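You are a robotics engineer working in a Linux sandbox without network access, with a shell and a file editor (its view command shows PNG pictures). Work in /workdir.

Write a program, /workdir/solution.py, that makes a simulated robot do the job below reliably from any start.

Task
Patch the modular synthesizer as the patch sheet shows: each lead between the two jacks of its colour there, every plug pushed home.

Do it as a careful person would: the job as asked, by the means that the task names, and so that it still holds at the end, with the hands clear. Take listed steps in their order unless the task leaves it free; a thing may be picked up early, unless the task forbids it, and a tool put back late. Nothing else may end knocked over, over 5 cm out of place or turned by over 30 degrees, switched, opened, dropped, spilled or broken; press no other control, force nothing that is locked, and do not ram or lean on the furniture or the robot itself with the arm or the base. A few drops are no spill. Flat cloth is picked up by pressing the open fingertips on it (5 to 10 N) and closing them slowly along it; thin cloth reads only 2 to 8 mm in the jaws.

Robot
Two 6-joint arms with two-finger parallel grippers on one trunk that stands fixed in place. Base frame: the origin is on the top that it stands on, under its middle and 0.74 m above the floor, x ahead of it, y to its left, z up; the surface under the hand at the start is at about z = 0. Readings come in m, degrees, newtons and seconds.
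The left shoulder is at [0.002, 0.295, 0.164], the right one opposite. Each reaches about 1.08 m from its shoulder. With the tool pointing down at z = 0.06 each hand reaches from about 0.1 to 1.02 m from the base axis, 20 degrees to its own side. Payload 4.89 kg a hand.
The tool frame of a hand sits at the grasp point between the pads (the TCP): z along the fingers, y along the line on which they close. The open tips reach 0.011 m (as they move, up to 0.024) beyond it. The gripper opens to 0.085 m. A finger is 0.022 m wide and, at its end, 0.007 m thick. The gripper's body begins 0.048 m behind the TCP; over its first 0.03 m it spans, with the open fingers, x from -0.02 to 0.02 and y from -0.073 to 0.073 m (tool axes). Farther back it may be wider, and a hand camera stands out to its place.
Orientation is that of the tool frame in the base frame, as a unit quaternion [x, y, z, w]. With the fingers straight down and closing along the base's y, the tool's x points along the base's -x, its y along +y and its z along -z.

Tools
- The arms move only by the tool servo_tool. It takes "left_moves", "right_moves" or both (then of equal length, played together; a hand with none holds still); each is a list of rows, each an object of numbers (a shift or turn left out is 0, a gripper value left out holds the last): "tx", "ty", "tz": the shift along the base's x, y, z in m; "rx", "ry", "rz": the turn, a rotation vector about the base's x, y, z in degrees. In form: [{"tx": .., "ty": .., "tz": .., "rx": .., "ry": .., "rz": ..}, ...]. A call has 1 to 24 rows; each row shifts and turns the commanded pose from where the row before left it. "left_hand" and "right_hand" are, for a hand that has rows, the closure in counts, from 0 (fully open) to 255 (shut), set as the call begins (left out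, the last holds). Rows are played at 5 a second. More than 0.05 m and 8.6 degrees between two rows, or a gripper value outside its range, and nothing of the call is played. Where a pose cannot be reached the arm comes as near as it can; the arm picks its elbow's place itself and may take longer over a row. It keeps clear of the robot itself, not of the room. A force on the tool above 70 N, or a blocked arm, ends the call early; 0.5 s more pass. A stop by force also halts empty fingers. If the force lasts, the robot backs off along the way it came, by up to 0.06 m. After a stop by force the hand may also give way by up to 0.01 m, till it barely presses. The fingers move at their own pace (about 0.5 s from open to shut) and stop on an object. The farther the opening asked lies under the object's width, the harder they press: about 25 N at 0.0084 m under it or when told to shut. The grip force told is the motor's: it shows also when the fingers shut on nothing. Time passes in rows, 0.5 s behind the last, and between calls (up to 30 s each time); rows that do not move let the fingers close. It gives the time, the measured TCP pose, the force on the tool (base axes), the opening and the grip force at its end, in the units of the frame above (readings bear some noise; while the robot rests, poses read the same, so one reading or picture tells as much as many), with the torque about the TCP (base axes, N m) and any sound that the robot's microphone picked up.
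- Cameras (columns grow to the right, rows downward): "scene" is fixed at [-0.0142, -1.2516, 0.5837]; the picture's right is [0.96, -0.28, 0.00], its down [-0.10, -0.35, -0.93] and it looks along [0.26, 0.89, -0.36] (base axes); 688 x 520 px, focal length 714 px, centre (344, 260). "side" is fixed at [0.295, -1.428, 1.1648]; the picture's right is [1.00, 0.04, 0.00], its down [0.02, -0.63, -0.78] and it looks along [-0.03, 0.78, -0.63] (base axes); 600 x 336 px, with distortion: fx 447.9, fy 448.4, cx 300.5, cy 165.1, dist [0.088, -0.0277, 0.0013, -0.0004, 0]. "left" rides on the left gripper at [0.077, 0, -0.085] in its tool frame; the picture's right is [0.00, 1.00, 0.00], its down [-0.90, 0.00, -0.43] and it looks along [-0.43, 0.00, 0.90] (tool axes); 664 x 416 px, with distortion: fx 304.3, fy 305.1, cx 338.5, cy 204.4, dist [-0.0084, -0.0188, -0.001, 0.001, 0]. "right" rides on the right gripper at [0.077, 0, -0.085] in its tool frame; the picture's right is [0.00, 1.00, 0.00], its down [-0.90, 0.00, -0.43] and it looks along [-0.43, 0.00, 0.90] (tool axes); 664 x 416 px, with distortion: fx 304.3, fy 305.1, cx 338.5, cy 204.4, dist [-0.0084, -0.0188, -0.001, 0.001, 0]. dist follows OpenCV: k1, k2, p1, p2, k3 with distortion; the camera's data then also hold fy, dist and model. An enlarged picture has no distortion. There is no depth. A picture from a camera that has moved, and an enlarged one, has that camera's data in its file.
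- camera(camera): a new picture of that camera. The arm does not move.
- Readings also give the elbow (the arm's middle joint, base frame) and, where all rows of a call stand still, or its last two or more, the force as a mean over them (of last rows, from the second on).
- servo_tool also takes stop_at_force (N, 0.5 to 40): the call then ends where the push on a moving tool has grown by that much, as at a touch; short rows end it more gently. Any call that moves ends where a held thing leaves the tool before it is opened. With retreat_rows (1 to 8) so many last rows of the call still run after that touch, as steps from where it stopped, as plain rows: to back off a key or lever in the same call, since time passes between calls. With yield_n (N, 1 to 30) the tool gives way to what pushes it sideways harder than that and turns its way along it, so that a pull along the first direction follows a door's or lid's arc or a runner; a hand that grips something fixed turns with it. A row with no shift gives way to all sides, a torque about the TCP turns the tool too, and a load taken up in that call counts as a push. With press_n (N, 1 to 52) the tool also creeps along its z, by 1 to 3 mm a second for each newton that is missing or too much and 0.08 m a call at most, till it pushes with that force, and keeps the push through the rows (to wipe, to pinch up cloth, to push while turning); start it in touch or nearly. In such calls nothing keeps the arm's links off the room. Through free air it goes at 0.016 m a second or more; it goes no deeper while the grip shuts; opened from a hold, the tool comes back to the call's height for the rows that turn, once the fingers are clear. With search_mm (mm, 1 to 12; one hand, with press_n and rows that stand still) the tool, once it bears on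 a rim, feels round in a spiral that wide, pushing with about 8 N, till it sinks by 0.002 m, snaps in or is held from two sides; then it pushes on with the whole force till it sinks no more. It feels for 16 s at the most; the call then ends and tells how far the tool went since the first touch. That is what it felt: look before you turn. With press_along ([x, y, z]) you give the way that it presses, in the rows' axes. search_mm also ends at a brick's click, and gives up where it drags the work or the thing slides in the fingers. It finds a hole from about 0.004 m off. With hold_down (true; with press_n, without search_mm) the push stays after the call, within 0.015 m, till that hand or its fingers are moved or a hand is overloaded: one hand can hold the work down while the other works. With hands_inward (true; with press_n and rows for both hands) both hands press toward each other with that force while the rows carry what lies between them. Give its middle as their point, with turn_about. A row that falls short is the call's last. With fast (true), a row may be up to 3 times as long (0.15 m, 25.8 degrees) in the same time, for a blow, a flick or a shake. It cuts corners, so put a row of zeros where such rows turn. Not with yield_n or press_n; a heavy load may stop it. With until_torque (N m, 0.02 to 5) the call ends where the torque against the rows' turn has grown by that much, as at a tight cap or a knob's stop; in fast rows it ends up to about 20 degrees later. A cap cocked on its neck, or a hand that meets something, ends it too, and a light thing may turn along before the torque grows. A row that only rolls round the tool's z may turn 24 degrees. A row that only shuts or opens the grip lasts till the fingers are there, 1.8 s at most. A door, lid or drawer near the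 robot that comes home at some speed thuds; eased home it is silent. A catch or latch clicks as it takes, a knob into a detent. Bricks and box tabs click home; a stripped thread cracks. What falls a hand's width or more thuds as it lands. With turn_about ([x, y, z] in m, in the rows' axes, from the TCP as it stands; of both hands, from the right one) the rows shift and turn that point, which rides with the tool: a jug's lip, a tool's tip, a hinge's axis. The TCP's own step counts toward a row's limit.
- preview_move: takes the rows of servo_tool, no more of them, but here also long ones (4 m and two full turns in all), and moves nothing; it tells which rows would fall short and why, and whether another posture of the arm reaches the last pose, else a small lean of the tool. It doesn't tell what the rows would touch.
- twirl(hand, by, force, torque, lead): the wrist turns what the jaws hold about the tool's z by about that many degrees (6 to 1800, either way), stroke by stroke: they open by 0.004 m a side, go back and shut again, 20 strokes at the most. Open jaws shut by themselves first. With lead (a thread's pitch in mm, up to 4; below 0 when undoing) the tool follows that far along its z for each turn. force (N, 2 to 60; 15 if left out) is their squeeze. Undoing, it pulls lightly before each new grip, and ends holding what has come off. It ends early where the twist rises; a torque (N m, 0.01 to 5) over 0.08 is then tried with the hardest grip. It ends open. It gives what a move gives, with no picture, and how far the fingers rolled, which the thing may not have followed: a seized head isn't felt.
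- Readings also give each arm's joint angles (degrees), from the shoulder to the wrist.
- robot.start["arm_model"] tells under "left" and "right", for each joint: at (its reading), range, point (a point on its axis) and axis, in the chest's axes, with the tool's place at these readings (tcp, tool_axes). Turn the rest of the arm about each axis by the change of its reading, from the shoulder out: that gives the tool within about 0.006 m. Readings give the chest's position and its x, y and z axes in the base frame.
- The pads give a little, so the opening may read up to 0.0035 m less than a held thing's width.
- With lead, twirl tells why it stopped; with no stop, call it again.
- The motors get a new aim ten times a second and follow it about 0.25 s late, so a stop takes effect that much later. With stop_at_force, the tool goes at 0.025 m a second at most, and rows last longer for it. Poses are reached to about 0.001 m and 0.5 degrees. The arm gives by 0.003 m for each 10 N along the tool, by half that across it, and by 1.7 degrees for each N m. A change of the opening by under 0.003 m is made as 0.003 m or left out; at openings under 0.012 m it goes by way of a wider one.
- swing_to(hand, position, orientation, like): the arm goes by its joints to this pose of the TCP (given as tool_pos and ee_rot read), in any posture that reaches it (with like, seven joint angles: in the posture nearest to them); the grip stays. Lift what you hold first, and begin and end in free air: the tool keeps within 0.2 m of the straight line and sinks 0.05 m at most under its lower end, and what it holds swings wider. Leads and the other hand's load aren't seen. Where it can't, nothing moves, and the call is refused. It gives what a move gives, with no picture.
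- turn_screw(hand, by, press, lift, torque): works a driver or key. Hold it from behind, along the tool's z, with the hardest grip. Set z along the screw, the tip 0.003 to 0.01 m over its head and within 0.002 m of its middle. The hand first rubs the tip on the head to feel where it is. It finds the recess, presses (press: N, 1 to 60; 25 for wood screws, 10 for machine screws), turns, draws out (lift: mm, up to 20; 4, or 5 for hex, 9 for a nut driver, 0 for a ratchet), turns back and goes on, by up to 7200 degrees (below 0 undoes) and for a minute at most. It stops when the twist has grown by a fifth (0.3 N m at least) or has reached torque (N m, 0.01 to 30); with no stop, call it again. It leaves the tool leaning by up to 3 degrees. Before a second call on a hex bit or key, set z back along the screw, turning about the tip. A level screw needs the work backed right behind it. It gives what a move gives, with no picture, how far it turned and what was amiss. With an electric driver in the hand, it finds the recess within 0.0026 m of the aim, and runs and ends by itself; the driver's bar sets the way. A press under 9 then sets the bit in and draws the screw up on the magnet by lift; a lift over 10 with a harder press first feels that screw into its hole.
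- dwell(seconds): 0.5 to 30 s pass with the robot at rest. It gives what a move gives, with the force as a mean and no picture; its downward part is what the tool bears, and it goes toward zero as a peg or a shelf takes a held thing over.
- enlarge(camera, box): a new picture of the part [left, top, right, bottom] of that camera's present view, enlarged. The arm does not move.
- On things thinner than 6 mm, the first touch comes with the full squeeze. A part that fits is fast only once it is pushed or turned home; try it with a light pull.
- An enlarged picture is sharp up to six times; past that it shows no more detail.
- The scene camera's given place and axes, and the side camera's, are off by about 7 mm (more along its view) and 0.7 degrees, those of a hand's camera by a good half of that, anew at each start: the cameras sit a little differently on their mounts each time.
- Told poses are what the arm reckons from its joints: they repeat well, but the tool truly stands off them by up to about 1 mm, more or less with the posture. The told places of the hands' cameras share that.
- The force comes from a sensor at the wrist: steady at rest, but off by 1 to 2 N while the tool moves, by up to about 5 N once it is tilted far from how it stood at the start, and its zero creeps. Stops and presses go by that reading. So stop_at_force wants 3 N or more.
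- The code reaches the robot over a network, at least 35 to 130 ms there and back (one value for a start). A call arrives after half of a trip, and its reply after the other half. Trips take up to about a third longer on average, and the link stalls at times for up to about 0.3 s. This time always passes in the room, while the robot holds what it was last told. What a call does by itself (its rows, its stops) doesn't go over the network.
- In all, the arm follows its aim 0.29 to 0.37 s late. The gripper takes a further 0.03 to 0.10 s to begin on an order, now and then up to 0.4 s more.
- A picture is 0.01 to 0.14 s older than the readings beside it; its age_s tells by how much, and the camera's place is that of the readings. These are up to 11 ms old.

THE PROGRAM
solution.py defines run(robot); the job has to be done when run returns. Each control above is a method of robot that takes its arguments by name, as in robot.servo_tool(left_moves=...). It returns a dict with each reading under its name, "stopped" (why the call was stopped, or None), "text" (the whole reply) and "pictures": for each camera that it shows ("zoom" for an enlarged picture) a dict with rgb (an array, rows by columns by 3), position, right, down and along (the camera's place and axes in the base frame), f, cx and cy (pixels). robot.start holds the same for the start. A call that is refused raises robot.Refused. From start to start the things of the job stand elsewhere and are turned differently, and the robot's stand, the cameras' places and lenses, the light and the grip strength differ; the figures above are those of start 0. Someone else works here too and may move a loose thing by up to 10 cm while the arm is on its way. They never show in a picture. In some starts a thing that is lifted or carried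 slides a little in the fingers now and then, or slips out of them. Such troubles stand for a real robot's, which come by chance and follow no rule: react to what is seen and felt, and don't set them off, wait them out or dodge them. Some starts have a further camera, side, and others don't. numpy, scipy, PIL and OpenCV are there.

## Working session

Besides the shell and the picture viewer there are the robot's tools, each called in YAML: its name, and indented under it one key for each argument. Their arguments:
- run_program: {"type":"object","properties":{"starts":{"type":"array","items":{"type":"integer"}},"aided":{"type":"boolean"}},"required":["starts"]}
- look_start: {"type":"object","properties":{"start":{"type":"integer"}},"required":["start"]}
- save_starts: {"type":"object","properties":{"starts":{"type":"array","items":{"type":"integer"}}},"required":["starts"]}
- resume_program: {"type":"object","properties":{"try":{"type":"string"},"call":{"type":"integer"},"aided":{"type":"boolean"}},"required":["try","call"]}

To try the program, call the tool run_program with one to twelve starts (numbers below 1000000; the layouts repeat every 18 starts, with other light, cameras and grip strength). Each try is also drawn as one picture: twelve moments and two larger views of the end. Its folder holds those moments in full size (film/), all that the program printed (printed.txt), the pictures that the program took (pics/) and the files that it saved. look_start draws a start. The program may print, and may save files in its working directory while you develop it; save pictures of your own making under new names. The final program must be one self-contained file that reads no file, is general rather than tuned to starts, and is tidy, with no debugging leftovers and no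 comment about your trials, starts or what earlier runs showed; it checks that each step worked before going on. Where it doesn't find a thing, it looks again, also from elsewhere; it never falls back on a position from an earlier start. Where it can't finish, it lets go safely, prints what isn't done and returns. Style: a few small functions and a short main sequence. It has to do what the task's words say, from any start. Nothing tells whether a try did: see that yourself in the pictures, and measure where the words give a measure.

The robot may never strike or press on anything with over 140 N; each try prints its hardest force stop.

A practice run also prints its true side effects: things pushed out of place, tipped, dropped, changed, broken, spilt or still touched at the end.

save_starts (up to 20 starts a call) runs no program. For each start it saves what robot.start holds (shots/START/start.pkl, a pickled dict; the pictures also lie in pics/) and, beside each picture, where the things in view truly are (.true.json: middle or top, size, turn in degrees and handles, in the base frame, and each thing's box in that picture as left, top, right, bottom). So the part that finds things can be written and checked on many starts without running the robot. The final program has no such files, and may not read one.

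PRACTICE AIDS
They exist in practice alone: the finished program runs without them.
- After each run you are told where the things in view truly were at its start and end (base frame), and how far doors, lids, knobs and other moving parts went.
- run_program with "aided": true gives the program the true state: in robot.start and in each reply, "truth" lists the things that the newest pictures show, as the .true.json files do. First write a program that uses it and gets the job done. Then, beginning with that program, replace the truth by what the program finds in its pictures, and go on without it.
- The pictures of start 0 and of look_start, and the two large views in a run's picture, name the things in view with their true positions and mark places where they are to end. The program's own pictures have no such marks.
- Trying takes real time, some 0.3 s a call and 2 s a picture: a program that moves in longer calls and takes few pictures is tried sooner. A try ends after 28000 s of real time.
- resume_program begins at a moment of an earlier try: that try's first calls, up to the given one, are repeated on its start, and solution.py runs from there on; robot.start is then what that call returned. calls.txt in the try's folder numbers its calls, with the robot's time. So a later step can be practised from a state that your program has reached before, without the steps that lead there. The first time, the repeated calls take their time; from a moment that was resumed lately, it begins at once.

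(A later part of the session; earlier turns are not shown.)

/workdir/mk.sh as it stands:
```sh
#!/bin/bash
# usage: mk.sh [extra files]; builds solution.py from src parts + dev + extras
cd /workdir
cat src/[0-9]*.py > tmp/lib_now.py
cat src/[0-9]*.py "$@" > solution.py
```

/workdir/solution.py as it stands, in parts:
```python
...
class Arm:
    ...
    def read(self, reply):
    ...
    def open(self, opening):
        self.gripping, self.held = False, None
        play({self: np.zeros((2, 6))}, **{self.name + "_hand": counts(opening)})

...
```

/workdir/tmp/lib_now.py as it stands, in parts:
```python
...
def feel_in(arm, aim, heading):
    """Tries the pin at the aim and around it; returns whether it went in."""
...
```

```bash
cd /workdir; cat src/dev.py; cat x/e43.py
```

```text
# ================= dev only
import pickle, time, inspect
np.set_printoptions(precision=4, suppress=True, linewidth=200)
LOG = []
STATE = {}
LAST = {}
class Spy:
    def __init__(self, robot):
        self._r = robot; self.n = 0; self.Refused = robot.Refused; self.start = robot.start; LAST['robot'] = self
    def __getattr__(self, name):
        f = getattr(self._r, name)
        def call(**kw):
            self.n += 1
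            r = f(**kw)
            LAST['truth'] = r.get('truth'); LAST['n'] = self.n; LAST['t'] = r.get('time_s', LAST.get('t'))
            extra = [l for l in r['text'].splitlines() if l.startswith('heard') or 'went since' in l]
            where = '/'.join([f.function for f in inspect.stack(0)[2:9] if f.function not in ('wrapped', 'glide', 'go', 'creep', '<lambda>')][:3])
            if r.get('stopped') and 'stop_at_force' not in kw or extra and extra != ['heard: snap']: say('  EVENT', where, (r.get('stopped') or '')[:150], extra)
            elif extra: say('  snap', where)
            elif name == 'servo_tool' and 'stop_at_force' not in kw and max(length(r[s + '_ft_force']) for s in ('left', 'right')) > 7 and 'bear' not in where: say('  force', where, r['left_ft_force'], r['right_ft_force'])
            return r
        return call
TRACE = open('trace.txt', 'w')
def say(*a):
    line = ' '.join([f"[{LAST.get('n')} t{LAST.get('t')} p{len(LOG)}]", *map(str, a)]).replace('np.float64', '').replace('np.int64', '').replace('array', '')
    TRACE.write(line + '\n'); TRACE.flush()
def snap(tag, cams=('scene',), half=0.25):
    robot, room = LAST['robot'], LAST.get('room')
    if room is None or room.panel is None: return
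    for cam in cams:
        if cam not in robot.start['pictures']: continue
        v = View(robot.start['pictures'][cam], np.zeros(6), np.zeros(2)); c = room.panel.at((0.0, -0.05)) + 0.14 * UP
        px = v.project(c); r = half * v.scale(c); h, w = v.rgb.shape[:2]
        box = [int(x) for x in (max(px[0] - r * 1.3, 0), max(px[1] - r, 0), min(px[0] + r * 1.3, w), min(px[1] + r, h))]
        z = robot.enlarge(camera=cam, box=box)['pictures']['zoom']
        LOG.append(dict(tag=tag, cam=cam, pic={k: x for k, x in z.items() if k != 'rgb'}, png=cv2.imencode('.jpg', cv2.resize(z['rgb'], (664, 416)))[1], truth=LAST.get('truth')))
def _wrap():
    plain = Arm.view
    def view(self, around=None):
        v = plain(self, around); LAST['room'] = self.room
        tag = '/'.join([f.function for f in inspect.stack(0)[1:6] if f.function not in ('look', 'wrapped', '<lambda>', '<genexpr>')][:2])
        ok, jpg = cv2.imencode('.jpg', v.rgb, [cv2.IMWRITE_JPEG_QUALITY, 97, cv2.IMWRITE_JPEG_SAMPLING_FACTOR, cv2.IMWRITE_JPEG_SAMPLING_FACTOR_444])
        LOG.append(dict(tag=tag, cam=self.name, pic={k: x for k, x in v.picture.items() if k != 'rgb'}, png=jpg, mount=self.mount.copy(), white=self.white.copy(),
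                        tool=self.pose, opening=self.opening, held=self.held and tuple(self.held), plugged=dict(self.room.plugged), truth=LAST.get('truth'), n=LAST.get('n'), t=LAST.get('t')))
        v.index = len(LOG) - 1
        return v
    Arm.view = view
    fp = find_plugs
    def find(views, colour, places, directions, *a, **k):
        r = fp(views, colour, places, directions, *a, **k)
        masks = [v.mask(colour, places.mean(0)) for v in views]
        sc = [float(likeness(views, masks, p.face[None], p.axis[None])[0]) for p in r]
        STATE.setdefault('finds', []).append(dict(views=[v.index for v in views], colour=colour, low=places.min(0), high=places.max(0), places=places if len(places) < 2000 else None, directions=directions, a=a, k=k, plugs=[tuple(p) for p in r], caller=inspect.stack(0)[1].function))
        out = []
        for p, s in zip(r, sc):
            tr = [t['centre'] for t in (LOG[views[-1].index]['truth'] or []) if t['name'] == colour + ' plug']
            c = p.face - 0.0105 * p.axis
            err = min((np.array(t) - c for t in tr), key=length) * 1000 if tr else None
            out.append(f"{s:.2f} {p.face} {np.round(p.axis, 2)}" + (f" err {np.round(err, 1)}" if tr else ''))
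        say(' find', inspect.stack(0)[1].function, colour, out)
        return r
    globals()['find_plugs'] = find
    def trace(name, after=None):
        f = globals().get(name)
        if f is None: return
        def wrapped(*a, **k):
            try:
                r = f(*a, **k)
            except Trouble as e:
                if not hasattr(e, 'told'):
                    e.told = True; say(name, 'TROUBLE', e); snap('trouble', ('scene', 'side'))
                raise
            if after is not False: say(name, *(after(r, *a) if after else ()))
            return r
        globals()[name] = wrapped
    def hold(r, arm, c, *a):
        h = arm.held
        tr = [np.array(t['centre']) for t in (LOG[-1]['truth'] or []) if t['name'] == c + ' plug']
        tr = [np.round((in_hand(arm.pose, Plug(t, UP)).face - (h or BY_BARREL).face + 0.0105 * SLANT) @ frame(SLANT, Y) * 1000, 1) for t in tr if length(t - arm.pose[0]) < 0.06]
        return arm.name, r, round(arm.opening, 4), h and (np.round((h.face - BY_BARREL.face) @ SLANT * 1000, 1)), 'true-held(n,y,a)', tr
    trace('check_hold', hold)
    trace('plan_pick', lambda r, arms, plugs: (r and (r[0].name, r[1].face, np.round(r[2][-1][1].T @ r[1].axis, 2), r[3], 'chir', np.sign(r[0].side * sum(cross(r[1].axis, p.face - r[1].face)[2] for p in plugs))),))
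    for name in ('pick_up', 'approach', 'pass_on', 'unplug', 'push_again', 'lay_down', 'plug_in'): trace(name)
    trace('attempt', False); trace('next_step', False); trace('still_there', lambda r, *a: (r,))
    trace('catch', lambda r, arm, c, p, d, h: (arm.name, c, d, 'ok' if r else 'MISS', 'wide' if h is BY_BARREL_WIDE else ''))
    trace('cord_at', lambda r, v, *a: (len(v), r)); trace('sweep_way', lambda r, *a: (r,))
    trace('feel_in', lambda r, arm, aim, h: (arm.name, round(np.degrees(h) * arm.side), 'ok' if r else 'MISS'))
    trace('find_hole', False)
    fh = find_hole
    def hole(v, p, reach):
        r = fh(v, p, reach)
        if reach > 0.003: say('find_hole', 'MISS' if r is None else np.round((r - p) * 1000, 1))
        return r
    globals()['find_hole'] = hole
    trace('find_jack', lambda r, v, room, j: ('MISS' if length(r - room.jack(j)) == 0 else np.round((r - room.jack(j)) * 1000, 1),))
    trace('take_aim', lambda r, arm, jack, h: (jack, round(np.degrees(h) * arm.side), 'MISS' if r is None else np.round(np.array([level(h), level(h + np.pi / 2), UP]) @ (in_room(r, arm.held).face - arm.room.jack(jack) - PIN * UP) * 1000, 1),))
    trace('sink', lambda r, *a: (round(r * 1000, 1),))
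    def heights(room):
        robot, found = LAST['robot'], {}
        v = View(robot.start['pictures']['scene'], np.zeros(6), np.zeros(2)); c = room.panel.at((0.0, -0.02)) + 0.02 * UP
        px = v.project(c); r = 0.075 * v.scale(c)
        robot.enlarge(camera='scene', box=[int(x) for x in (px[0] - r * 1.3, px[1] - r, px[0] + r * 1.3, px[1] + r)])
        for t in LAST.get('truth') or []:
            if t['name'].endswith(' plug'):
                d = np.linalg.norm(room.panel.at(JACKS)[:, :2] - t['centre'][:2], axis=1)
                if d.min() < 0.01 and t['centre'][2] < 0.08: found[int(d.argmin())] = round(t['centre'][2] * 1000)
        return 'z', {j: z for j, z in found.items() if z != 59}, 'unseen', [int(j) for j in room.plugged if j not in found]
    trace('push_home', lambda r, arm, jack, *a: (jack, 'ok' if jack in arm.room.home else 'MISS', *heights(arm.room)))
    trace('push_shoulder', lambda r, arm, *a: ('ok' if r else 'MISS', arm.opening))
    ri = Arm.rise
    def rise(self, degrees):
        try: ri(self, degrees)
        except Trouble as e:
            say('rise TROUBLE', degrees, self.force, e); snap('trouble', ('scene', 'side')); raise
    Arm.rise = rise
    be = Arm.bear
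    def bear(self, shift):
        be(self, shift); who = inspect.stack(0)[1].function
        if who != 'ease':
            h = unit(-self.pose[1][:, 2] * (1, 1, 0)); B = np.array([h, cross(UP, h), UP])
            say(' bear', who, np.round(B @ shift * 1000, 1), 'strain', np.round(B @ self.strain * 1000, 1), 'F', np.round(B @ self.force, 1), 'w', self.opening)
    Arm.bear = bear
    trace('survey', lambda r, arms, room: (r, room.panel.middle, room.sheet.middle)); trace('good_order', lambda r, *a: (r,))
    pv = panel_views
    def views(arms, room):
        LAST['views'] = list(pv(arms, room)); return LAST['views']
    globals()['panel_views'] = views
    ex = examine
    def exam(arms, room, *a):
        before, home = dict(room.plugged), set(room.home)
        ex(arms, room, *a)
        f = lambda s: '-' if s is None else f"{-s * 1000:.1f}"
        say('examine', 'same' if (before, home) == (room.plugged, room.home) else f'CHANGED {set(before) - set(room.plugged)} {home ^ room.home}',
            *[f"{j}:" + ','.join(f(slide_of(v, c, Plug(s.at(JACKS[j]), -UP))) + ('o' if fh(v, s.at(JACKS[j]), 0.0015) is not None else '') for v, s in LAST['views']) for j, c in before.items()])
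    globals()['examine'] = exam
    cr = Arm.creep
    def creep(self, pose, force):
        r = cr(self, pose, force)
        if inspect.stack(0)[1].function in ('push_home', 'pick_up', 'unplug', 'reach_plug'): say(' creep', self.name, r, 'rest mm', np.round((self.pose[0] - pose[0]) * 1000, 1), 'F', self.force, 'w', self.opening)
        return r
    Arm.creep = creep
    pl = patch_lead
    def lead(arms, room, *a):
        pl(arms, room, *a); attempt(examine, arms, room, 9)
    globals()['patch_lead'] = lead
    main = run
    def whole(robot):
        t = time.process_time()
        try: main(Spy(robot))
        finally: dump(LAST.get('room')); print('cpu', round(time.process_time() - t))
    globals()['run'] = whole
_wrap()
def plane_dict(p):
    return None if p is None else (p.middle, p.right, p.up)
def dump(room=None):
    if room is not None: STATE.update(panel=plane_dict(room.panel), sheet=plane_dict(room.sheet))
    pickle.dump(dict(log=LOG, **STATE), open('log.pkl', 'wb'))

def run(robot):
    arms, room = restore(robot); L, R = arms
    for c in ('red','blue','yellow','purple'):
        for j in PATCH[c]: room.note(j, c); room.home.add(j)
    G = globals()
    try:
        L.held = R.held = BY_BARREL
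        check_hold(R, 'green')
        cj = clear_jack; G['clear_jack'] = lambda *a: None
        plug_in(L, 4, 'green')
        G['clear_jack'] = cj
        patch_lead(arms, room, 'green', PATCH['green'])
        say('=== orange')
        pick_up(arms, room, 'orange'); hand_over(arms, 'orange'); pass_on(next(a for a in arms if not a.held))
        clear_hands(arms, room, PATCH['orange']); snap('laid', ('scene', 'side'), 0.45)
        th = take_hanging; G['take_hanging'] = lambda a, c, h: th(a, c, BY_BARREL_WIDE)
        patch_lead(arms, room, 'orange', PATCH['orange'])
    finally:
        dump(room)
```

```bash
cd /workdir; cut -c1-200 runs/033_start102/trace.txt | sed -n 220,300p; grep -h "find_jack" runs/028*/trace.txt | awk '{print $4, $5}' | sort | uniq -c | sort -rn | head -5
```

```text
[527 t2122.4 p84] feel_in right 105 MISS
[530 t2127.8 p85] check_hold right True 0.0108 0.2 true-held(n,y,a) [([-1.8,  0.6,  0.5])]
[531 t2127.8 p86] cord_at 1 False
[534 t2134.7 p86]  bear take_aim [ 0.   0.  -1.5] strain [-0.1 -0.2 -1.1] F [ 1.3 -1.4  7.8] w 0.0108
[536 t2135.8 p87] find_jack MISS
[536 t2135.8 p87] take_aim 19 75 [ 0.4  0.6 -0.5]
[539 t2139.8 p87] sink -0.3
[542 t2143.7 p87] sink 0.4
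[545 t2147.6 p87] sink 0.2
[548 t2151.3 p87] sink 0.2
[551 t2155.1 p87] sink 0.1
[554 t2159.1 p87] sink 1.3
[557 t2163.2 p87] sink 0.2
[563 t2172.0 p87] sink 3.2
[563 t2172.0 p87] feel_in right 75 MISS
[566 t2177.3 p88] check_hold right True 0.0108 -0.4 true-held(n,y,a) [([-1.1,  0.6,  0.7])]
[567 t2177.3 p89] cord_at 1 False
[570 t2183.9 p89]  bear take_aim [ 0.   0.  -1.9] strain [-0.2 -0.1 -1.6] F [ 1.4 -3.7  8.4] w 0.0108
[572 t2185.2 p90] find_jack MISS
[572 t2185.2 p90] take_aim 19 105 [2.2 0.5 0.1]
[575 t2189.3 p90] sink 0.1
[581 t2197.6 p90] sink 2.6
[584 t2201.3 p90] sink -0.2
[587 t2205.0 p90] sink -0.1
[590 t2208.8 p90] sink -0.3
[596 t2217.0 p90] sink 2.6
[599 t2221.1 p90] sink 0.0
[602 t2225.0 p90] sink 0.0
[602 t2225.0 p90] feel_in right 105 MISS
[605 t2230.4 p91] check_hold right True 0.0108 0.2 true-held(n,y,a) [([-0.8,  0.2, -0.4])]
[606 t2230.4 p92] cord_at 1 False
[609 t2236.9 p92]  bear take_aim [ 0.   0.  -1.5] strain [-0.1 -0.1 -1.3] F [ 1. -1.  4.] w 0.0108
[611 t2238.1 p93] find_jack MISS
[611 t2238.1 p93] take_aim 19 75 [-0.3  0.2 -0.5]
[614 t2242.1 p93] sink 0.0
[617 t2245.9 p93] sink 0.0
[620 t2249.8 p93] sink 0.1
[623 t2253.5 p93] sink 0.2
[626 t2257.3 p93] sink 0.1
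[629 t2261.0 p93] sink 0.5
[632 t2265.1 p93] sink 0.2
[638 t2273.3 p93] sink 3.0
[638 t2273.3 p93] feel_in right 75 MISS
[638 t2273.3 p93] plug_in TROUBLE the orange plug did not go into jack 19
[645 t2292.9 p94]  creep left False rest mm [-0.   0.2  1.4] F [2.1 0.1 0.7] w 0.018
[647 t2298.3 p94]   EVENT unplug/next_step/attempt  ['heard: pop']
[647 t2298.3 p94]  creep left False rest mm [0.6 0.  0. ] F [ 2.5 -0.4 -0.1] w 0.0108
[648 t2298.3 p95] check_hold left True 0.0108 4.2 true-held(n,y,a) [([ 0.5, -0.5,  0.1])]
[648 t2298.3 p95] unplug
[654 t2317.0 p95] pass_on
[659 t2322.8 p97]  find hanging_plug orange ['1.00 [0.2333 0.0024 0.2431] [ 0.5   0.58 -0.64] err [-0.1 -1.3  0.1]']
[665 t2332.1 p99]  find hanging_plug orange ['0.85 [ 0.2322 -0.0308  0.2008] [ 0.55  0.53 -0.64] err [-0.4 -0.5 -0.5]']
[669 t2340.4 p100] check_hold right True 0.0108 2.9 true-held(n,y,a) [([-3.9, -0.7,  1.5])]
[669 t2340.4 p100] catch right orange 70 ok wide
[670 t2340.4 p101] check_hold left True 0.0108 4.7 true-held(n,y,a) [([ 0.9,  0.1, -0.3])]
[673 t2354.8 p101] approach
[675 t2356.1 p102] check_hold left True 0.0108 4.5 true-held(n,y,a) [([ 0.9, -0.1, -0.5])]
[676 t2356.1 p103] cord_at 1 False
[679 t2362.8 p103]  bear take_aim [ 0.   0.  -1.5] strain [-0.1 -0.  -1.4] F [-1.8  0.1  3.1] w 0.0108
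[681 t2364.0 p104] find_jack MISS
[681 t2364.0 p104] take_aim 6 180 [-0.7 -0.4 -0.3]
[684 t2369.4 p104] sink 8.1
[684 t2369.4 p104] feel_in left 180 ok
[685 t2372.3 p104]   snap bear/bear/push_home
[685 t2372.3 p104]  bear push_home [  0.    0.  -13.9] strain [ 0.2 -0.3 -5.8] F [-0.6 -1.  19.4] w 0.0108
[692 t2393.9 p104] push_home 6 ok z {} unseen [15, 7]
[692 t2393.9 p104] plug_in
[694 t2397.7 p105] check_hold right True 0.0108 3.5 true-held(n,y,a) [([-3.5, -0.3,  1.2])]
[695 t2397.7 p106] cord_at 1 False
[698 t2404.4 p106]  bear take_aim [ 0.   0.  -1.5] strain [-0.2 -0.3 -1.1] F [ 1.9 -2.2  8. ] w 0.0108
[700 t2405.5 p107] find_jack MISS
[700 t2405.5 p107] take_aim 19 105 [ 0.8 -0.2 -0.4]
[703 t2409.6 p107] sink -0.1
[709 t2418.3 p107] sink 7.0
[709 t2418.3 p107] feel_in right 105 ok
[710 t2421.4 p107]   snap bear/bear/push_home
[710 t2421.4 p107]  bear push_home [  0.   0. -15.] strain [ 0.8 -0.1 -3.4] F [-1.9 -3.9 16.8] w 0.0108
[717 t2443.8 p107] push_home 19 ok z {} unseen [15, 7]
[717 t2443.8 p107] plug_in
[727 t2464.6 p111] examine same 0:0.7,0.3,0.5,0.4 12:0.9,1.2,1.2,1.0 2:0.3,0.2,0.0,0.1 14:0.5,0.7,0.3,0.6 1:0.8,0.7,0.6,0.7 16:0.9,1.3,0.9,0.8 15:0.7,0.8,0.5,0.8 7:0.0,0.6,-0.2,-0.4 18:0.4,0.9,0.6,0.6
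     51 find_jack [
     13 find_jack [-0.2
     11 find_jack [0.4
      9 find_jack [0.6
      8 find_jack [-0.6
```

```bash
cd /workdir; cut -c1-220 x/st.py | head -40; grep -h "find_jack" runs/032*/trace.txt; grep -hc "find_jack MISS" runs/028*/trace.txt; grep -hc "find_jack" runs/028*/trace.txt
```

```text
PATCH={'red':[0,12],'yellow':[1,16],'orange':[6,19],'purple':[15,7],'blue':[2,14],'green':[4,18]}
def restore(robot):
    robot=Spy(robot); room=Room()
    first=robot.dwell(seconds=0.5); pics={n:robot.camera(camera=n)['pictures'][n] for n in ('left','right','scene')}
    robot.start={**first,'pictures':pics}
    arms=[Arm(robot,s,room) for s in (1,-1)]
    arms[0].other,arms[1].other=arms[::-1]
    room.panel=Plane(*map(np.array,[[0.3683857728308, -0.1001287960668223, 0.04854859905010106], [-0.00036823407297545386, -0.9999999322018315, 0.0], [0.9999999322018315, -0.0003682340729755928, 0.0]])); room.sheet=Plane
    room.lettering=np.zeros((901,1801),np.float32); LAST['room']=room
    S={'left': ([0.005763112952324527, 0.0033459389255931084, -4.529167457172575e-05, 0.006859033111548559, 0.00011993321828451796, 0.004946320132313391], [-0.030755022540688515, 0.05235761217772961]), 'right': ([-0.0011
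    for a in arms:
        a.mount,a.white=map(np.array,S[a.name]); a.gripping=0.002<a.opening<0.0125
    return arms,room

[21 t1174.8 p6] find_jack MISS
[40 t1221.0 p9] find_jack MISS
[131 t1405.6 p35] find_jack MISS
[150 t1447.4 p38] find_jack MISS
0
1
0
0
0
0
1
0
1
2
0
0
12
12
12
12
12
12
12
12
12
12
12
12
```

```bash
cd /workdir; for r in 023 026 028; do echo $r; cat runs/${r}_*/trace.txt | grep " sink " | awk '{v=$NF; b=(v<0.8)?"<0.8":(v<2)?"0.8-2":(v<=5)?"2-5":">5"; c[b]++} END{for(k in c) print k, c[k]}'; cat runs/${r}_*/trace.txt | grep -c "feel_in.*MISS";  done; grep -B3 -A6 -E " sink [234]\.[0-9]$" runs/02[68]_*/trace.txt | cut -c1-170 | head -80
```

```text
023
0.8-2 81
<0.8 245
2-5 43
>5 155
41
026
0.8-2 32
<0.8 36
2-5 1
>5 145
3
028
0.8-2 13
<0.8 9
2-5 1
>5 144
0
runs/026_start2/trace.txt-[131 t248.6 p38] sink 0.2
runs/026_start2/trace.txt-[134 t252.8 p38] sink 0.9
runs/026_start2/trace.txt-[137 t257.0 p38] sink 0.9
runs/026_start2/trace.txt:[143 t266.1 p38] sink 3.2
runs/026_start2/trace.txt-[149 t275.5 p38] sink 5.1
runs/026_start2/trace.txt-[149 t275.5 p38] feel_in right 105 ok
runs/026_start2/trace.txt-[150 t278.4 p38]  bear push_home [  0.    0.  -14.9] strain [ 1.7 -0.1 -7.8] F [-5.3 -1.8 12. ] w 0.0107
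runs/026_start2/trace.txt-[155 t286.2 p38] push_shoulder MISS
runs/026_start2/trace.txt-[161 t301.7 p38] push_home 12 MISS z {} unseen [0, 12]
runs/026_start2/trace.txt-[161 t301.7 p38] plug_in
--
runs/028_start31/trace.txt-[654 t1393.0 p165] find_jack [-0.2 -1.8  0. ]
runs/028_start31/trace.txt-[654 t1393.0 p165] take_aim 19 105 [ 3.2 -0.1  0.3]
runs/028_start31/trace.txt-[657 t1397.5 p165] sink 1.2
runs/028_start31/trace.txt:[663 t1406.6 p165] sink 4.6
runs/028_start31/trace.txt-[666 t1411.0 p165] sink 0.9
runs/028_start31/trace.txt-[669 t1415.0 p165] sink 0.6
runs/028_start31/trace.txt-[675 t1424.1 p165] sink 5.6
runs/028_start31/trace.txt-[675 t1424.1 p165] feel_in right 105 ok
runs/028_start31/trace.txt-[676 t1427.2 p165]   snap bear/bear/push_home
runs/028_start31/trace.txt-[676 t1427.2 p165]  bear push_home [  0.    0.  -16.4] strain [ 1.6 -0.1 -6.7] F [-2.6  3.5 17.7] w 0.0108
```

```bash
cd /workdir; ./mk.sh; python -c "import ast;ast.parse(open('solution.py').read())"; grep -c "dev only" solution.py; wc -l solution.py; cp solution.py solution_034.py; rm -rf src_bak7; cp -r src src_bak7
```

```text
0
1720 solution.py
```

run_program:
  starts: [112,113,114,115,116,117,118,119,120,121,122,123]

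```text
start 112: the program ran to its end; ended at 1338 s after 618 calls; force stops 0; side effects: none; picture: runs/034_start112/film.png
truly, at the start (base frame, m): red patch lead middle [0.303, 0.381, 0.003]; red plug middle [0.267, 0.291, 0.006], turned 131.0 degrees; red plug middle [0.306, 0.284, 0.006], turned 137.0 degrees; yellow patch lead middle [0.232, -0.213, 0.003]; yellow plug middle [0.171, -0.139, 0.006], turned 76.0 degrees; yellow plug middle [0.207, -0.12, 0.006], turned 52.0 degrees; blue patch lead middle [0.485, -0.218, 0.003]; blue plug middle [0.46, -0.125, 0.006], turned 84.0 degrees; blue plug middle [0.5, -0.122, 0.006], turned 154.0 degrees; green patch lead middle [0.282, -0.24, 0.004]; green plug middle [0.267, -0.146, 0.006], turned -172.0 degrees; green plug middle [0.304, -0.143, 0.005], turned 175.0 degrees; orange patch lead middle [0.43, 0.343, 0.003]; orange plug middle [0.432, 0.246, 0.006], turned 145.0 degrees; orange plug middle [0.471, 0.255, 0.006], turned 34.0 degrees; purple patch lead middle [0.345, -0.246, 0.003]
truly, at the end (base frame, m): red patch lead middle [0.349, 0.137, 0.078]; red plug middle [0.363, 0.127, 0.059], turned -139.0 degrees; red plug middle [0.326, 0.187, 0.059], turned -125.0 degrees; yellow patch lead middle [0.386, 0.097, 0.105]; yellow plug middle [0.363, 0.004, 0.059], turned 50.0 degrees; yellow plug middle [0.326, 0.157, 0.059], turned 91.0 degrees; blue patch lead middle [0.389, 0.123, 0.095]; blue plug middle [0.363, 0.066, 0.059], turned 49.0 degrees; blue plug middle [0.326, 0.126, 0.059], turned 58.0 degrees; green patch lead middle [0.389, 0.024, 0.106]; green plug middle [0.363, -0.057, 0.059], turned 47.0 degrees; green plug middle [0.326, 0.065, 0.059], turned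 91.0 degrees; orange patch lead middle [0.384, -0.018, 0.125]; orange plug middle [0.326, 0.004, 0.059], turned -148.0 degrees; orange plug middle [0.363, -0.087, 0.059], turned 177.0 degrees; purple patch lead middle [0.394, 0.007, 0.103]
All leads are patched.

start 113: the program ran to its end; ended at 1345 s after 607 calls; force stops 0; side effects: none; picture: runs/034_start113/film.png
truly, at the start (base frame, m): red patch lead middle [0.224, 0.276, 0.003]; red plug middle [0.182, 0.189, 0.006], turned 127.0 degrees; red plug middle [0.221, 0.179, 0.006], turned 133.0 degrees; yellow patch lead middle [0.212, -0.313, 0.003]; yellow plug middle [0.182, -0.225, 0.006], turned 172.0 degrees; yellow plug middle [0.22, -0.215, 0.006], turned 22.0 degrees; blue patch lead middle [0.462, -0.398, 0.003]; blue plug middle [0.455, -0.302, 0.006], turned 72.0 degrees; blue plug middle [0.495, -0.307, 0.006], turned 143.0 degrees; green patch lead middle [0.256, -0.393, 0.003]; green plug middle [0.242, -0.297, 0.006], turned 83.0 degrees; green plug middle [0.282, -0.3, 0.006], turned 148.0 degrees; orange patch lead middle [0.387, 0.311, 0.003]; orange plug middle [0.361, 0.217, 0.006], turned 128.0 degrees; orange plug middle [0.401, 0.214, 0.006], turned 17.0 degrees; purple patch lead middle [0.328, -0.342, 0.003]
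truly, at the end (base frame, m): red patch lead middle [0.314, 0.053, 0.082]; red plug middle [0.313, 0.027, 0.059], turned -154.0 degrees; red plug middle [0.276, 0.087, 0.059], turned -83.0 degrees; yellow patch lead middle [0.338, -0.007, 0.105]; yellow plug middle [0.313, -0.096, 0.059], turned 35.0 degrees; yellow plug middle [0.276, 0.057, 0.059], turned 84.0 degrees; blue patch lead middle [0.34, 0.023, 0.101]; blue plug middle [0.313, -0.035, 0.059], turned 41.0 degrees; blue plug middle [0.276, 0.026, 0.059], turned 90.0 degrees; green patch lead middle [0.275, -0.101, 0.079]; green plug middle [0.276, -0.035, 0.059], turned 51.0 degrees; green plug middle [0.313, -0.157, 0.059], turned 31.0 degrees; orange patch lead middle [0.331, -0.116, 0.126]; orange plug middle [0.276, -0.096, 0.059], turned -135.0 degrees; orange plug middle [0.313, -0.187, 0.059], turned -174.0 degrees; purple patch lead middle [0.344, -0.09, 0.101]
All leads are patched.

start 114: the program ran to its end; ended at 1308 s after 616 calls; force stops 0; side effects: none; picture: runs/034_start114/film.png
truly, at the start (base frame, m): red patch lead middle [0.161, 0.273, 0.003]; red plug middle [0.127, 0.182, 0.006], turned 132.0 degrees; red plug middle [0.166, 0.176, 0.006], turned 138.0 degrees; yellow patch lead middle [0.171, -0.237, 0.003]; yellow plug middle [0.135, -0.147, 0.006], turned 154.0 degrees; yellow plug middle [0.174, -0.14, 0.006], turned 28.0 degrees; blue patch lead middle [0.606, -0.255, 0.003]; blue plug middle [0.548, -0.178, 0.006], turned 106.0 degrees; blue plug middle [0.584, -0.161, 0.006], turned 176.0 degrees; green patch lead middle [0.313, -0.277, 0.003]; green plug middle [0.307, -0.18, 0.006], turned 22.0 degrees; green plug middle [0.346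, -0.185, 0.006], turned 143.0 degrees; orange patch lead middle [0.391, 0.395, 0.003]; orange plug middle [0.416, 0.301, 0.006], turned 159.0 degrees; orange plug middle [0.452, 0.32, 0.006], turned 48.0 degrees; purple patch lead middle [0.374, -0.311, 0.003]
truly, at the end (base frame, m): red patch lead middle [0.386, 0.185, 0.115]; red plug middle [0.326, 0.187, 0.059], turned -144.0 degrees; red plug middle [0.363, 0.126, 0.059], turned 159.0 degrees; yellow patch lead middle [0.386, 0.097, 0.109]; yellow plug middle [0.363, 0.004, 0.059], turned 42.0 degrees; yellow plug middle [0.326, 0.157, 0.059], turned 95.0 degrees; blue patch lead middle [0.39, 0.121, 0.107]; blue plug middle [0.363, 0.065, 0.059], turned 48.0 degrees; blue plug middle [0.326, 0.126, 0.059], turned 84.0 degrees; green patch lead middle [0.389, 0.025, 0.107]; green plug middle [0.363, -0.056, 0.059], turned 48.0 degrees; green plug middle [0.326, 0.065, 0.059], turned 88.0 degrees; orange patch lead middle [0.388, -0.02, 0.119]; orange plug middle [0.326, 0.004, 0.059], turned -160.0 degrees; orange plug middle [0.363, -0.087, 0.059], turned 175.0 degrees; purple patch lead middle [0.394, 0.006, 0.104]
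All leads are patched.

start 115: the program ran to its end; ended at 1261 s after 605 calls; force stops 0; side effects: none; picture: runs/034_start115/film.png
truly, at the start (base frame, m): red patch lead middle [0.12, 0.219, 0.003]; red plug middle [0.152, 0.127, 0.006], turned 172.0 degrees; red plug middle [0.186, 0.147, 0.006], turned 178.0 degrees; yellow patch lead middle [0.206, -0.383, 0.003]; yellow plug middle [0.194, -0.287, 0.006], turned 139.0 degrees; yellow plug middle [0.234, -0.291, 0.006], turned 13.0 degrees; blue patch lead middle [0.489, -0.338, 0.003]; blue plug middle [0.528, -0.249, 0.006], turned -17.0 degrees; blue plug middle [0.56, -0.272, 0.006], turned 125.0 degrees; green patch lead middle [0.307, -0.337, 0.003]; green plug middle [0.276, -0.245, 0.006], turned 44.0 degrees; green plug middle [0.316, -0.241, 0.006], turned 150.0 degrees; orange patch lead middle [0.41, 0.303, 0.003]; orange plug middle [0.399, 0.207, 0.006], turned 137.0 degrees; orange plug middle [0.438, 0.21, 0.006], turned 26.0 degrees; purple patch lead middle [0.474, -0.349, 0.006]
truly, at the end (base frame, m): red patch lead middle [0.355, 0.038, 0.077]; red plug middle [0.363, 0.026, 0.059], turned -171.0 degrees; red plug middle [0.326, 0.087, 0.059], turned -125.0 degrees; yellow patch lead middle [0.388, -0.004, 0.101]; yellow plug middle [0.363, -0.095, 0.059], turned 46.0 degrees; yellow plug middle [0.326, 0.057, 0.059], turned 103.0 degrees; blue patch lead middle [0.389, 0.024, 0.098]; blue plug middle [0.363, -0.035, 0.059], turned 56.0 degrees; blue plug middle [0.326, 0.026, 0.059], turned 73.0 degrees; green patch lead middle [0.39, -0.076, 0.106]; green plug middle [0.363, -0.157, 0.059], turned 40.0 degrees; green plug middle [0.326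, -0.035, 0.059], turned 94.0 degrees; orange patch lead middle [0.385, -0.118, 0.124]; orange plug middle [0.326, -0.096, 0.059], turned -155.0 degrees; orange plug middle [0.363, -0.187, 0.059], turned -175.0 degrees; purple patch lead middle [0.394, -0.09, 0.099]
All leads are patched.

start 116: the program ran to its end; ended at 1462 s after 691 calls; force stops 0; side effects: none; picture: runs/034_start116/film.png
truly, at the start (base frame, m): red patch lead middle [0.215, 0.165, 0.003]; red plug middle [0.213, 0.068, 0.006], turned 152.0 degrees; red plug middle [0.252, 0.075, 0.006], turned 158.0 degrees; yellow patch lead middle [0.228, -0.375, 0.003]; yellow plug middle [0.193, -0.285, 0.006], turned 121.0 degrees; yellow plug middle [0.232, -0.278, 0.006], turned 63.0 degrees; blue patch lead middle [0.536, -0.437, 0.003]; blue plug middle [0.475, -0.362, 0.006], turned 108.0 degrees; blue plug middle [0.51, -0.343, 0.006], turned 178.0 degrees; green patch lead middle [0.266, -0.457, 0.003]; green plug middle [0.294, -0.364, 0.006], turned -9.0 degrees; green plug middle [0.329, -0.383, 0.006], turned 109.0 degrees; orange patch lead middle [0.381, 0.209, 0.003]; orange plug middle [0.421, 0.121, 0.006], turned 33.0 degrees; purple patch lead middle [0.387, -0.433, 0.003]; purple plug middle [0.368, -0.338, 0.006], turned 143.0 degrees
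truly, at the end (base frame, m): red patch lead middle [0.383, 0.041, 0.112]; red plug middle [0.326, 0.037, 0.059], turned -108.0 degrees; red plug middle [0.363, -0.023, 0.059], turned 172.0 degrees; yellow patch lead middle [0.386, -0.054, 0.106]; yellow plug middle [0.363, -0.145, 0.059], turned 54.0 degrees; yellow plug middle [0.326, 0.007, 0.059], turned 97.0 degrees; blue patch lead middle [0.39, -0.027, 0.106]; blue plug middle [0.363, -0.085, 0.059], turned 41.0 degrees; blue plug middle [0.326, -0.024, 0.059], turned 93.0 degrees; green patch lead middle [0.326, -0.151, 0.08]; green plug middle [0.326, -0.085, 0.059], turned 42.0 degrees; green plug middle [0.363, -0.207, 0.059], turned 31.0 degrees; orange patch lead middle [0.381, -0.167, 0.128]; orange plug middle [0.326, -0.146, 0.059], turned -129.0 degrees; orange plug middle [0.363, -0.237, 0.059], turned 178.0 degrees; purple patch lead middle [0.394, -0.142, 0.102]
All leads are patched.

start 117: the program ran to its end; ended at 1327 s after 609 calls; force stops 0; side effects: none; picture: runs/034_start117/film.png
truly, at the start (base frame, m): red patch lead middle [0.158, 0.219, 0.003]; red plug middle [0.195, 0.129, 0.006], turned 175.0 degrees; red plug middle [0.228, 0.152, 0.006], turned -179.0 degrees; yellow patch lead middle [0.217, -0.377, 0.003]; yellow plug middle [0.189, -0.285, 0.006], turned 148.0 degrees; yellow plug middle [0.229, -0.282, 0.006], turned 22.0 degrees; blue patch lead middle [0.587, -0.315, 0.003]; blue plug middle [0.563, -0.221, 0.006], turned 60.0 degrees; blue plug middle [0.603, -0.219, 0.006], turned 155.0 degrees; green patch lead middle [0.272, -0.249, 0.003]; green plug middle [0.213, -0.172, 0.006], turned 55.0 degrees; green plug middle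 [0.25, -0.155, 0.006], turned 176.0 degrees; orange patch lead middle [0.394, 0.31, 0.003]; orange plug middle [0.343, 0.227, 0.006], turned 112.0 degrees; orange plug middle [0.38, 0.214, 0.006], turned 1.0 degrees; purple patch lead middle [0.52, -0.329, 0.003]
truly, at the end (base frame, m): red patch lead middle [0.386, 0.087, 0.111]; red plug middle [0.326, 0.087, 0.059], turned -131.0 degrees; red plug middle [0.363, 0.026, 0.059], turned 160.0 degrees; yellow patch lead middle [0.386, -0.003, 0.107]; yellow plug middle [0.363, -0.095, 0.059], turned 50.0 degrees; yellow plug middle [0.326, 0.057, 0.059], turned 99.0 degrees; blue patch lead middle [0.39, 0.023, 0.106]; blue plug middle [0.363, -0.035, 0.059], turned 51.0 degrees; blue plug middle [0.326, 0.026, 0.059], turned 75.0 degrees; green patch lead middle [0.39, -0.076, 0.105]; green plug middle [0.363, -0.157, 0.059], turned 46.0 degrees; green plug middle [0.326, -0.035, 0.059], turned 88.0 degrees; orange patch lead middle [0.387, -0.119, 0.123]; orange plug middle [0.326, -0.096, 0.059], turned -154.0 degrees; orange plug middle [0.363, -0.187, 0.059], turned 170.0 degrees; purple patch lead middle [0.394, -0.091, 0.102]
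All leads are patched.

start 118: the program ran to its end; ended at 1334 s after 604 calls; force stops 0; side effects: none; picture: runs/034_start118/film.png
truly, at the start (base frame, m): red patch lead middle [0.149, 0.267, 0.003]; red plug middle [0.183, 0.176, 0.006], turned 173.0 degrees; red plug middle [0.217, 0.197, 0.006], turned 179.0 degrees; yellow patch lead middle [0.155, -0.263, 0.003]; yellow plug middle [0.129, -0.17, 0.006], turned 147.0 degrees; yellow plug middle [0.169, -0.167, 0.006], turned 21.0 degrees; blue patch lead middle [0.419, -0.36, 0.003]; blue plug middle [0.424, -0.263, 0.006], turned 42.0 degrees; blue plug middle [0.463, -0.274, 0.006], turned 137.0 degrees; green patch lead middle [0.22, -0.321, 0.003]; green plug middle [0.248, -0.228, 0.006], turned 1.0 degrees; green plug middle [0.284, -0.247, 0.006], turned 123.0 degrees; orange patch lead middle [0.34, 0.344, 0.003]; orange plug middle [0.302, 0.255, 0.006], turned 120.0 degrees; orange plug middle [0.342, 0.247, 0.006], turned 9.0 degrees; purple patch lead middle [0.35, -0.342, 0.003]
truly, at the end (base frame, m): red patch lead middle [0.336, 0.137, 0.112]; red plug middle [0.276, 0.137, 0.059], turned -136.0 degrees; red plug middle [0.313, 0.076, 0.059], turned 165.0 degrees; yellow patch lead middle [0.336, 0.047, 0.108]; yellow plug middle [0.313, -0.046, 0.059], turned 48.0 degrees; yellow plug middle [0.276, 0.107, 0.059], turned 101.0 degrees; blue patch lead middle [0.341, 0.071, 0.106]; blue plug middle [0.313, 0.015, 0.059], turned 44.0 degrees; blue plug middle [0.276, 0.076, 0.059], turned 86.0 degrees; green patch lead middle [0.339, -0.025, 0.107]; green plug middle [0.313, -0.107, 0.059], turned 54.0 degrees; green plug middle [0.276, 0.015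, 0.059], turned 95.0 degrees; orange patch lead middle [0.333, -0.068, 0.127]; orange plug middle [0.276, -0.046, 0.059], turned -146.0 degrees; orange plug middle [0.313, -0.137, 0.059], turned 175.0 degrees; purple patch lead middle [0.343, -0.039, 0.104]
All leads are patched.

start 119: the program ran to its end; ended at 1376 s after 630 calls; force stops 0; side effects: none; picture: runs/034_start119/film.png
truly, at the start (base frame, m): red patch lead middle [0.204, 0.331, 0.003]; red plug middle [0.224, 0.236, 0.006], turned 164.0 degrees; red plug middle [0.261, 0.252, 0.006], turned 170.0 degrees; yellow patch lead middle [0.201, -0.254, 0.003]; yellow plug middle [0.212, -0.158, 0.006], turned 125.0 degrees; yellow plug middle [0.25, -0.171, 0.006], turned -1.0 degrees; blue patch lead middle [0.518, -0.262, 0.003]; blue plug middle [0.467, -0.18, 0.006], turned 100.0 degrees; blue plug middle [0.505, -0.166, 0.006], turned 170.0 degrees; green patch lead middle [0.314, -0.303, 0.004]; green plug middle [0.29, -0.205, 0.006], turned 7.0 degrees; green plug middle [0.333, -0.211, 0.006], turned -28.0 degrees; orange patch lead middle [0.297, 0.353, 0.003]; orange plug middle [0.336, 0.264, 0.006], turned 167.0 degrees; orange plug middle [0.368, 0.287, 0.006], turned 56.0 degrees; purple patch lead middle [0.367, -0.236, 0.003]
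truly, at the end (base frame, m): red patch lead middle [0.353, 0.138, 0.078]; red plug middle [0.363, 0.126, 0.059], turned -148.0 degrees; red plug middle [0.326, 0.187, 0.059], turned -117.0 degrees; yellow patch lead middle [0.386, 0.097, 0.106]; yellow plug middle [0.363, 0.004, 0.059], turned 46.0 degrees; yellow plug middle [0.326, 0.157, 0.059], turned 95.0 degrees; blue patch lead middle [0.39, 0.123, 0.102]; blue plug middle [0.363, 0.065, 0.059], turned 39.0 degrees; blue plug middle [0.326, 0.126, 0.059], turned 93.0 degrees; green patch lead middle [0.39, 0.023, 0.106]; green plug middle [0.363, -0.057, 0.059], turned 41.0 degrees; green plug middle [0.326, 0.065, 0.059], turned 90.0 degrees; orange patch lead middle [0.384, -0.021, 0.127]; orange plug middle [0.326, 0.004, 0.059], turned -150.0 degrees; orange plug middle [0.363, -0.087, 0.059], turned 168.0 degrees; purple patch lead middle [0.323, 0.014, 0.077]
Trouble: the orange plug no longer lies where it did.
All leads are patched.

start 120: the program ran to its end; ended at 1539 s after 732 calls; force stops 0; side effects: none; picture: runs/034_start120/film.png
truly, at the start (base frame, m): red patch lead middle [0.166, 0.123, 0.003]; red plug middle [0.174, 0.027, 0.006], turned 157.0 degrees; red plug middle [0.212, 0.038, 0.006], turned 163.0 degrees; yellow patch lead middle [0.2, -0.428, 0.003]; yellow plug middle [0.175, -0.334, 0.006], turned 146.0 degrees; yellow plug middle [0.215, -0.332, 0.006], turned 21.0 degrees; blue patch lead middle [0.496, -0.463, 0.003]; blue plug middle [0.485, -0.367, 0.006], turned 52.0 degrees; blue plug middle [0.525, -0.371, 0.006], turned 147.0 degrees; green patch lead middle [0.296, -0.336, 0.003]; green plug middle [0.236, -0.259, 0.006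], turned 63.0 degrees; green plug middle [0.272, -0.242, 0.006], turned 169.0 degrees; orange patch lead middle [0.39, 0.266, 0.003]; orange plug middle [0.416, 0.172, 0.006], turned 24.0 degrees; purple patch lead middle [0.366, -0.455, 0.003]; purple plug middle [0.376, -0.359, 0.006], turned 126.0 degrees
truly, at the end (base frame, m): red patch lead middle [0.384, 0.04, 0.108]; red plug middle [0.326, 0.037, 0.059], turned -109.0 degrees; red plug middle [0.363, -0.024, 0.059], turned 166.0 degrees; yellow patch lead middle [0.339, -0.073, 0.082]; yellow plug middle [0.326, 0.007, 0.059], turned 61.0 degrees; yellow plug middle [0.363, -0.146, 0.059], turned 18.0 degrees; blue patch lead middle [0.391, -0.028, 0.103]; blue plug middle [0.363, -0.085, 0.059], turned 54.0 degrees; blue plug middle [0.326, -0.024, 0.059], turned 74.0 degrees; green patch lead middle [0.389, -0.129, 0.112]; green plug middle [0.363, -0.207, 0.059], turned -34.0 degrees; green plug middle [0.326, -0.085, 0.059], turned 96.0 degrees; orange patch lead middle [0.391, -0.172, 0.115]; orange plug middle [0.326, -0.146, 0.059], turned 175.0 degrees; orange plug middle [0.363, -0.237, 0.059], turned 173.0 degrees; purple patch lead middle [0.394, -0.142, 0.099]
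All leads are patched.

start 121: the program ran to its end; ended at 1335 s after 610 calls; force stops 0; side effects: none; picture: runs/034_start121/film.png
truly, at the start (base frame, m): red patch lead middle [0.213, 0.317, 0.003]; red plug middle [0.186, 0.224, 0.006], turned 136.0 degrees; red plug middle [0.226, 0.221, 0.006], turned 142.0 degrees; yellow patch lead middle [0.1, -0.176, 0.003]; yellow plug middle [0.14, -0.088, 0.006], turned 108.0 degrees; yellow plug middle [0.172, -0.111, 0.006], turned -18.0 degrees; blue patch lead middle [0.561, -0.3, 0.003]; blue plug middle [0.541, -0.206, 0.006], turned 80.0 degrees; blue plug middle [0.581, -0.206, 0.006], turned 150.0 degrees; green patch lead middle [0.305, -0.321, 0.003]; green plug middle [0.302, -0.224, 0.006], turned 27.0 degrees; green plug middle [0.341, -0.231, 0.006], turned 133.0 degrees; orange patch lead middle [0.303, 0.309, 0.003]; orange plug middle [0.32, 0.213, 0.006], turned 153.0 degrees; orange plug middle [0.357, 0.228, 0.006], turned 42.0 degrees; purple patch lead middle [0.386, -0.298, 0.003]
truly, at the end (base frame, m): red patch lead middle [0.388, 0.135, 0.113]; red plug middle [0.326, 0.137, 0.059], turned -148.0 degrees; red plug middle [0.363, 0.076, 0.059], turned 153.0 degrees; yellow patch lead middle [0.331, 0.032, 0.079]; yellow plug middle [0.326, 0.107, 0.059], turned 50.0 degrees; yellow plug middle [0.363, -0.046, 0.059], turned 21.0 degrees; blue patch lead middle [0.391, 0.072, 0.107]; blue plug middle [0.363, 0.015, 0.059], turned 46.0 degrees; blue plug middle [0.326, 0.076, 0.059], turned 80.0 degrees; green patch lead middle [0.389, -0.026, 0.106]; green plug middle [0.363, -0.107, 0.059], turned 46.0 degrees; green plug middle [0.326, 0.015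, 0.059], turned 91.0 degrees; orange patch lead middle [0.384, -0.07, 0.127]; orange plug middle [0.326, -0.046, 0.059], turned -145.0 degrees; orange plug middle [0.363, -0.137, 0.059], turned 161.0 degrees; purple patch lead middle [0.394, -0.044, 0.102]
All leads are patched.

start 122: the simulator could not run this start; take another

start 123: the program ran to its end; ended at 1277 s after 595 calls; force stops 0; side effects: none; picture: runs/034_start123/film.png
truly, at the start (base frame, m): red patch lead middle [0.166, 0.246, 0.003]; red plug middle [0.177, 0.15, 0.006], turned 159.0 degrees; red plug middle [0.215, 0.162, 0.006], turned 165.0 degrees; yellow patch lead middle [0.192, -0.25, 0.003]; yellow plug middle [0.171, -0.156, 0.006], turned 144.0 degrees; yellow plug middle [0.211, -0.156, 0.006], turned 18.0 degrees; blue patch lead middle [0.456, -0.329, 0.003]; blue plug middle [0.484, -0.236, 0.006], turned 52.0 degrees; blue plug middle [0.519, -0.255, 0.006], turned 122.0 degrees; green patch lead middle [0.348, -0.365, 0.004]; green plug middle [0.301, -0.28, 0.006], turned 22.0 degrees; green plug middle [0.34, -0.268, 0.006], turned -37.0 degrees; orange patch lead middle [0.315, 0.351, 0.003]; orange plug middle [0.283, 0.26, 0.006], turned 124.0 degrees; orange plug middle [0.323, 0.255, 0.006], turned 13.0 degrees; purple patch lead middle [0.339, -0.277, 0.003]
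truly, at the end (base frame, m): red patch lead middle [0.388, 0.136, 0.111]; red plug middle [0.326, 0.137, 0.059], turned -147.0 degrees; red plug middle [0.363, 0.076, 0.059], turned 160.0 degrees; yellow patch lead middle [0.386, 0.047, 0.107]; yellow plug middle [0.363, -0.046, 0.059], turned 42.0 degrees; yellow plug middle [0.326, 0.107, 0.059], turned 95.0 degrees; blue patch lead middle [0.39, 0.072, 0.105]; blue plug middle [0.363, 0.015, 0.059], turned 46.0 degrees; blue plug middle [0.326, 0.076, 0.059], turned 84.0 degrees; green patch lead middle [0.39, -0.026, 0.106]; green plug middle [0.363, -0.107, 0.059], turned 45.0 degrees; green plug middle [0.326, 0.015, 0.059], turned 86.0 degrees; orange patch lead middle [0.384, -0.068, 0.126]; orange plug middle [0.326, -0.046, 0.059], turned -147.0 degrees; orange plug middle [0.363, -0.137, 0.059], turned 176.0 degrees; purple patch lead middle [0.394, -0.043, 0.104]
All leads are patched.
```

```bash
cd /workdir; cat x/raw.py; cat x/off.py; ls runs/034_start112 runs/034_start112/pics | head -30; ls runs/034_start112/pics | tail -12; cat runs/034_start1*/printed.txt
```

```text
import sys,glob,cv2,numpy as np,os
run,cols,scale,lo,hi=sys.argv[1],int(sys.argv[2]),float(sys.argv[3]),int(sys.argv[4]),int(sys.argv[5])
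fs=sorted((int(os.path.basename(f).split('_')[0]),f) for f in glob.glob(f'runs/{run}/pics/*.png'))
ims=[]
for n,f in fs:
    if lo<=n<=hi:
        im=cv2.resize(cv2.imread(f),(int(664*scale),int(416*scale)),interpolation=cv2.INTER_AREA)
        cv2.putText(im,str(n),(4,16),0,0.55,(0,255,255),2); ims.append(im)
while len(ims)%cols: ims.append(np.zeros_like(ims[0]))
cv2.imwrite('tmp/a.png',np.vstack([np.hstack(ims[i:i+cols]) for i in range(0,len(ims),cols)]))
print(len(ims))
import sys,glob,json,os,cv2,numpy as np
sys.path.insert(0,'/workdir/tmp'); 
from lib_now import *
np.set_printoptions(precision=4,suppress=True,linewidth=200)
def pic(run,n):
    f=glob.glob(f'/workdir/runs/{run}/pics/{n:03d}_*.png')[0]
    d=json.load(open(f[:-3]+'json')); d={k:(np.array(v) if isinstance(v,list) else v) for k,v in d.items()}
    d['rgb']=cv2.imread(f)[...,::-1].copy(); return d
def numbers(run):
    return sorted({int(os.path.basename(f).split('_')[0]) for f in glob.glob(f'/workdir/runs/{run}/pics/*.png')})[1:]
def tool(p):
    y=unit(p['right']); along=unit(p['along']); down=cross(along,y)
    a=unit([-0.43,0,0.9026]); local=np.column_stack([Y,cross(a,Y),a])
    axes=np.column_stack([y,down,along])@local.T
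    return p['position']-axes@EYE,axes
def calib(run,panel0,left,right):
    sightings=[];white={}
    for side,ns in ((1,left),(-1,right)):
        hues=[]
        for n in ns:
            v=View(pic(run,n),np.zeros(6),np.zeros(2))
            seen=match_panel(v,[panel0],0.33,0.15,0.001)[1]; rings=find_rings(v,seen)
            if len(rings[0])>=8: sightings.append((side,v,rings)); hues.append(print_hue(v,seen))
        white[side]=np.median(hues,0)
    panel,mounts=adjust(panel0,sightings)
    return panel,mounts,white,sightings
class Fake:
    class Refused(Exception): pass
    def __init__(s):
        s.start={}
        for n in ('left','right'):
            s.start.update({n+'_tool_pos':[0,0,0],n+'_ee_rot':[0,1,0,0],n+'_joint angles':np.insert(PARKED,2,0),n+'_grip_width':0.04,n+'_ft_force':[0,0,0]})
def put(arm,pose,opening):
    arm.pose=pose; arm.joints=inverse(arm.side,pose); arm.opening=opening; arm.rods=arm_rods(arm.side,arm.joints,round(opening,2))
def world(run,left,right):
    import pickle
    f=f'/workdir/tmp/cal_{run}.pkl'
    if not os.path.exists(f):
        ns=numbers(run)
        panel0=find_panel(View(pic(run,ns[0]),np.zeros(6),np.zeros(2)))[1]
        sheet=find_sheet(View(pic(run,ns[1]),np.zeros(6),np.zeros(2)),panel0)[1]
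        panel,mounts,white,s=calib(run,panel0,left,right)
        pickle.dump((panel,mounts,white,sheet,read_lettering(s)),open(f,'wb'))
    panel,mounts,white,sheet,lettering=pickle.load(open(f,'rb'))
    room=Room(); room.panel,room.sheet,room.lettering=panel,sheet,lettering; room.build()
    r=Fake(); arms=[Arm(r,s,room) for s in (1,-1)]; arms[0].other,arms[1].other=arms[::-1]
    for a in arms: a.mount,a.white=mounts[a.side],white[a.side]
    return arms,room
runs/034_start112:
calls.txt
film
film.png
pics
printed.txt
solution.py

runs/034_start112/pics:
000_left.json
000_left.png
000_right.json
000_right.png
000_scene.json
000_scene.png
000_side.json
000_side.png
012_left.json
012_left.png
015_zoom.json
015_zoom.png
017_zoom.json
017_zoom.png
020_zoom.json
020_zoom.png
022_zoom.json
022_zoom.png
025_zoom.json
025_zoom.png
027_zoom.json
648_zoom.json
648_zoom.png
652_zoom.json
652_zoom.png
665_zoom.json
665_zoom.png
667_zoom.json
667_zoom.png
670_zoom.json
670_zoom.png
673_zoom.json
673_zoom.png
All leads are patched.
All leads are patched.
All leads are patched.
All leads are patched.
All leads are patched.
All leads are patched.
All leads are patched.
Trouble: the orange plug no longer lies where it did.
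All leads are patched.
All leads are patched.
All leads are patched.
All leads are patched.
```

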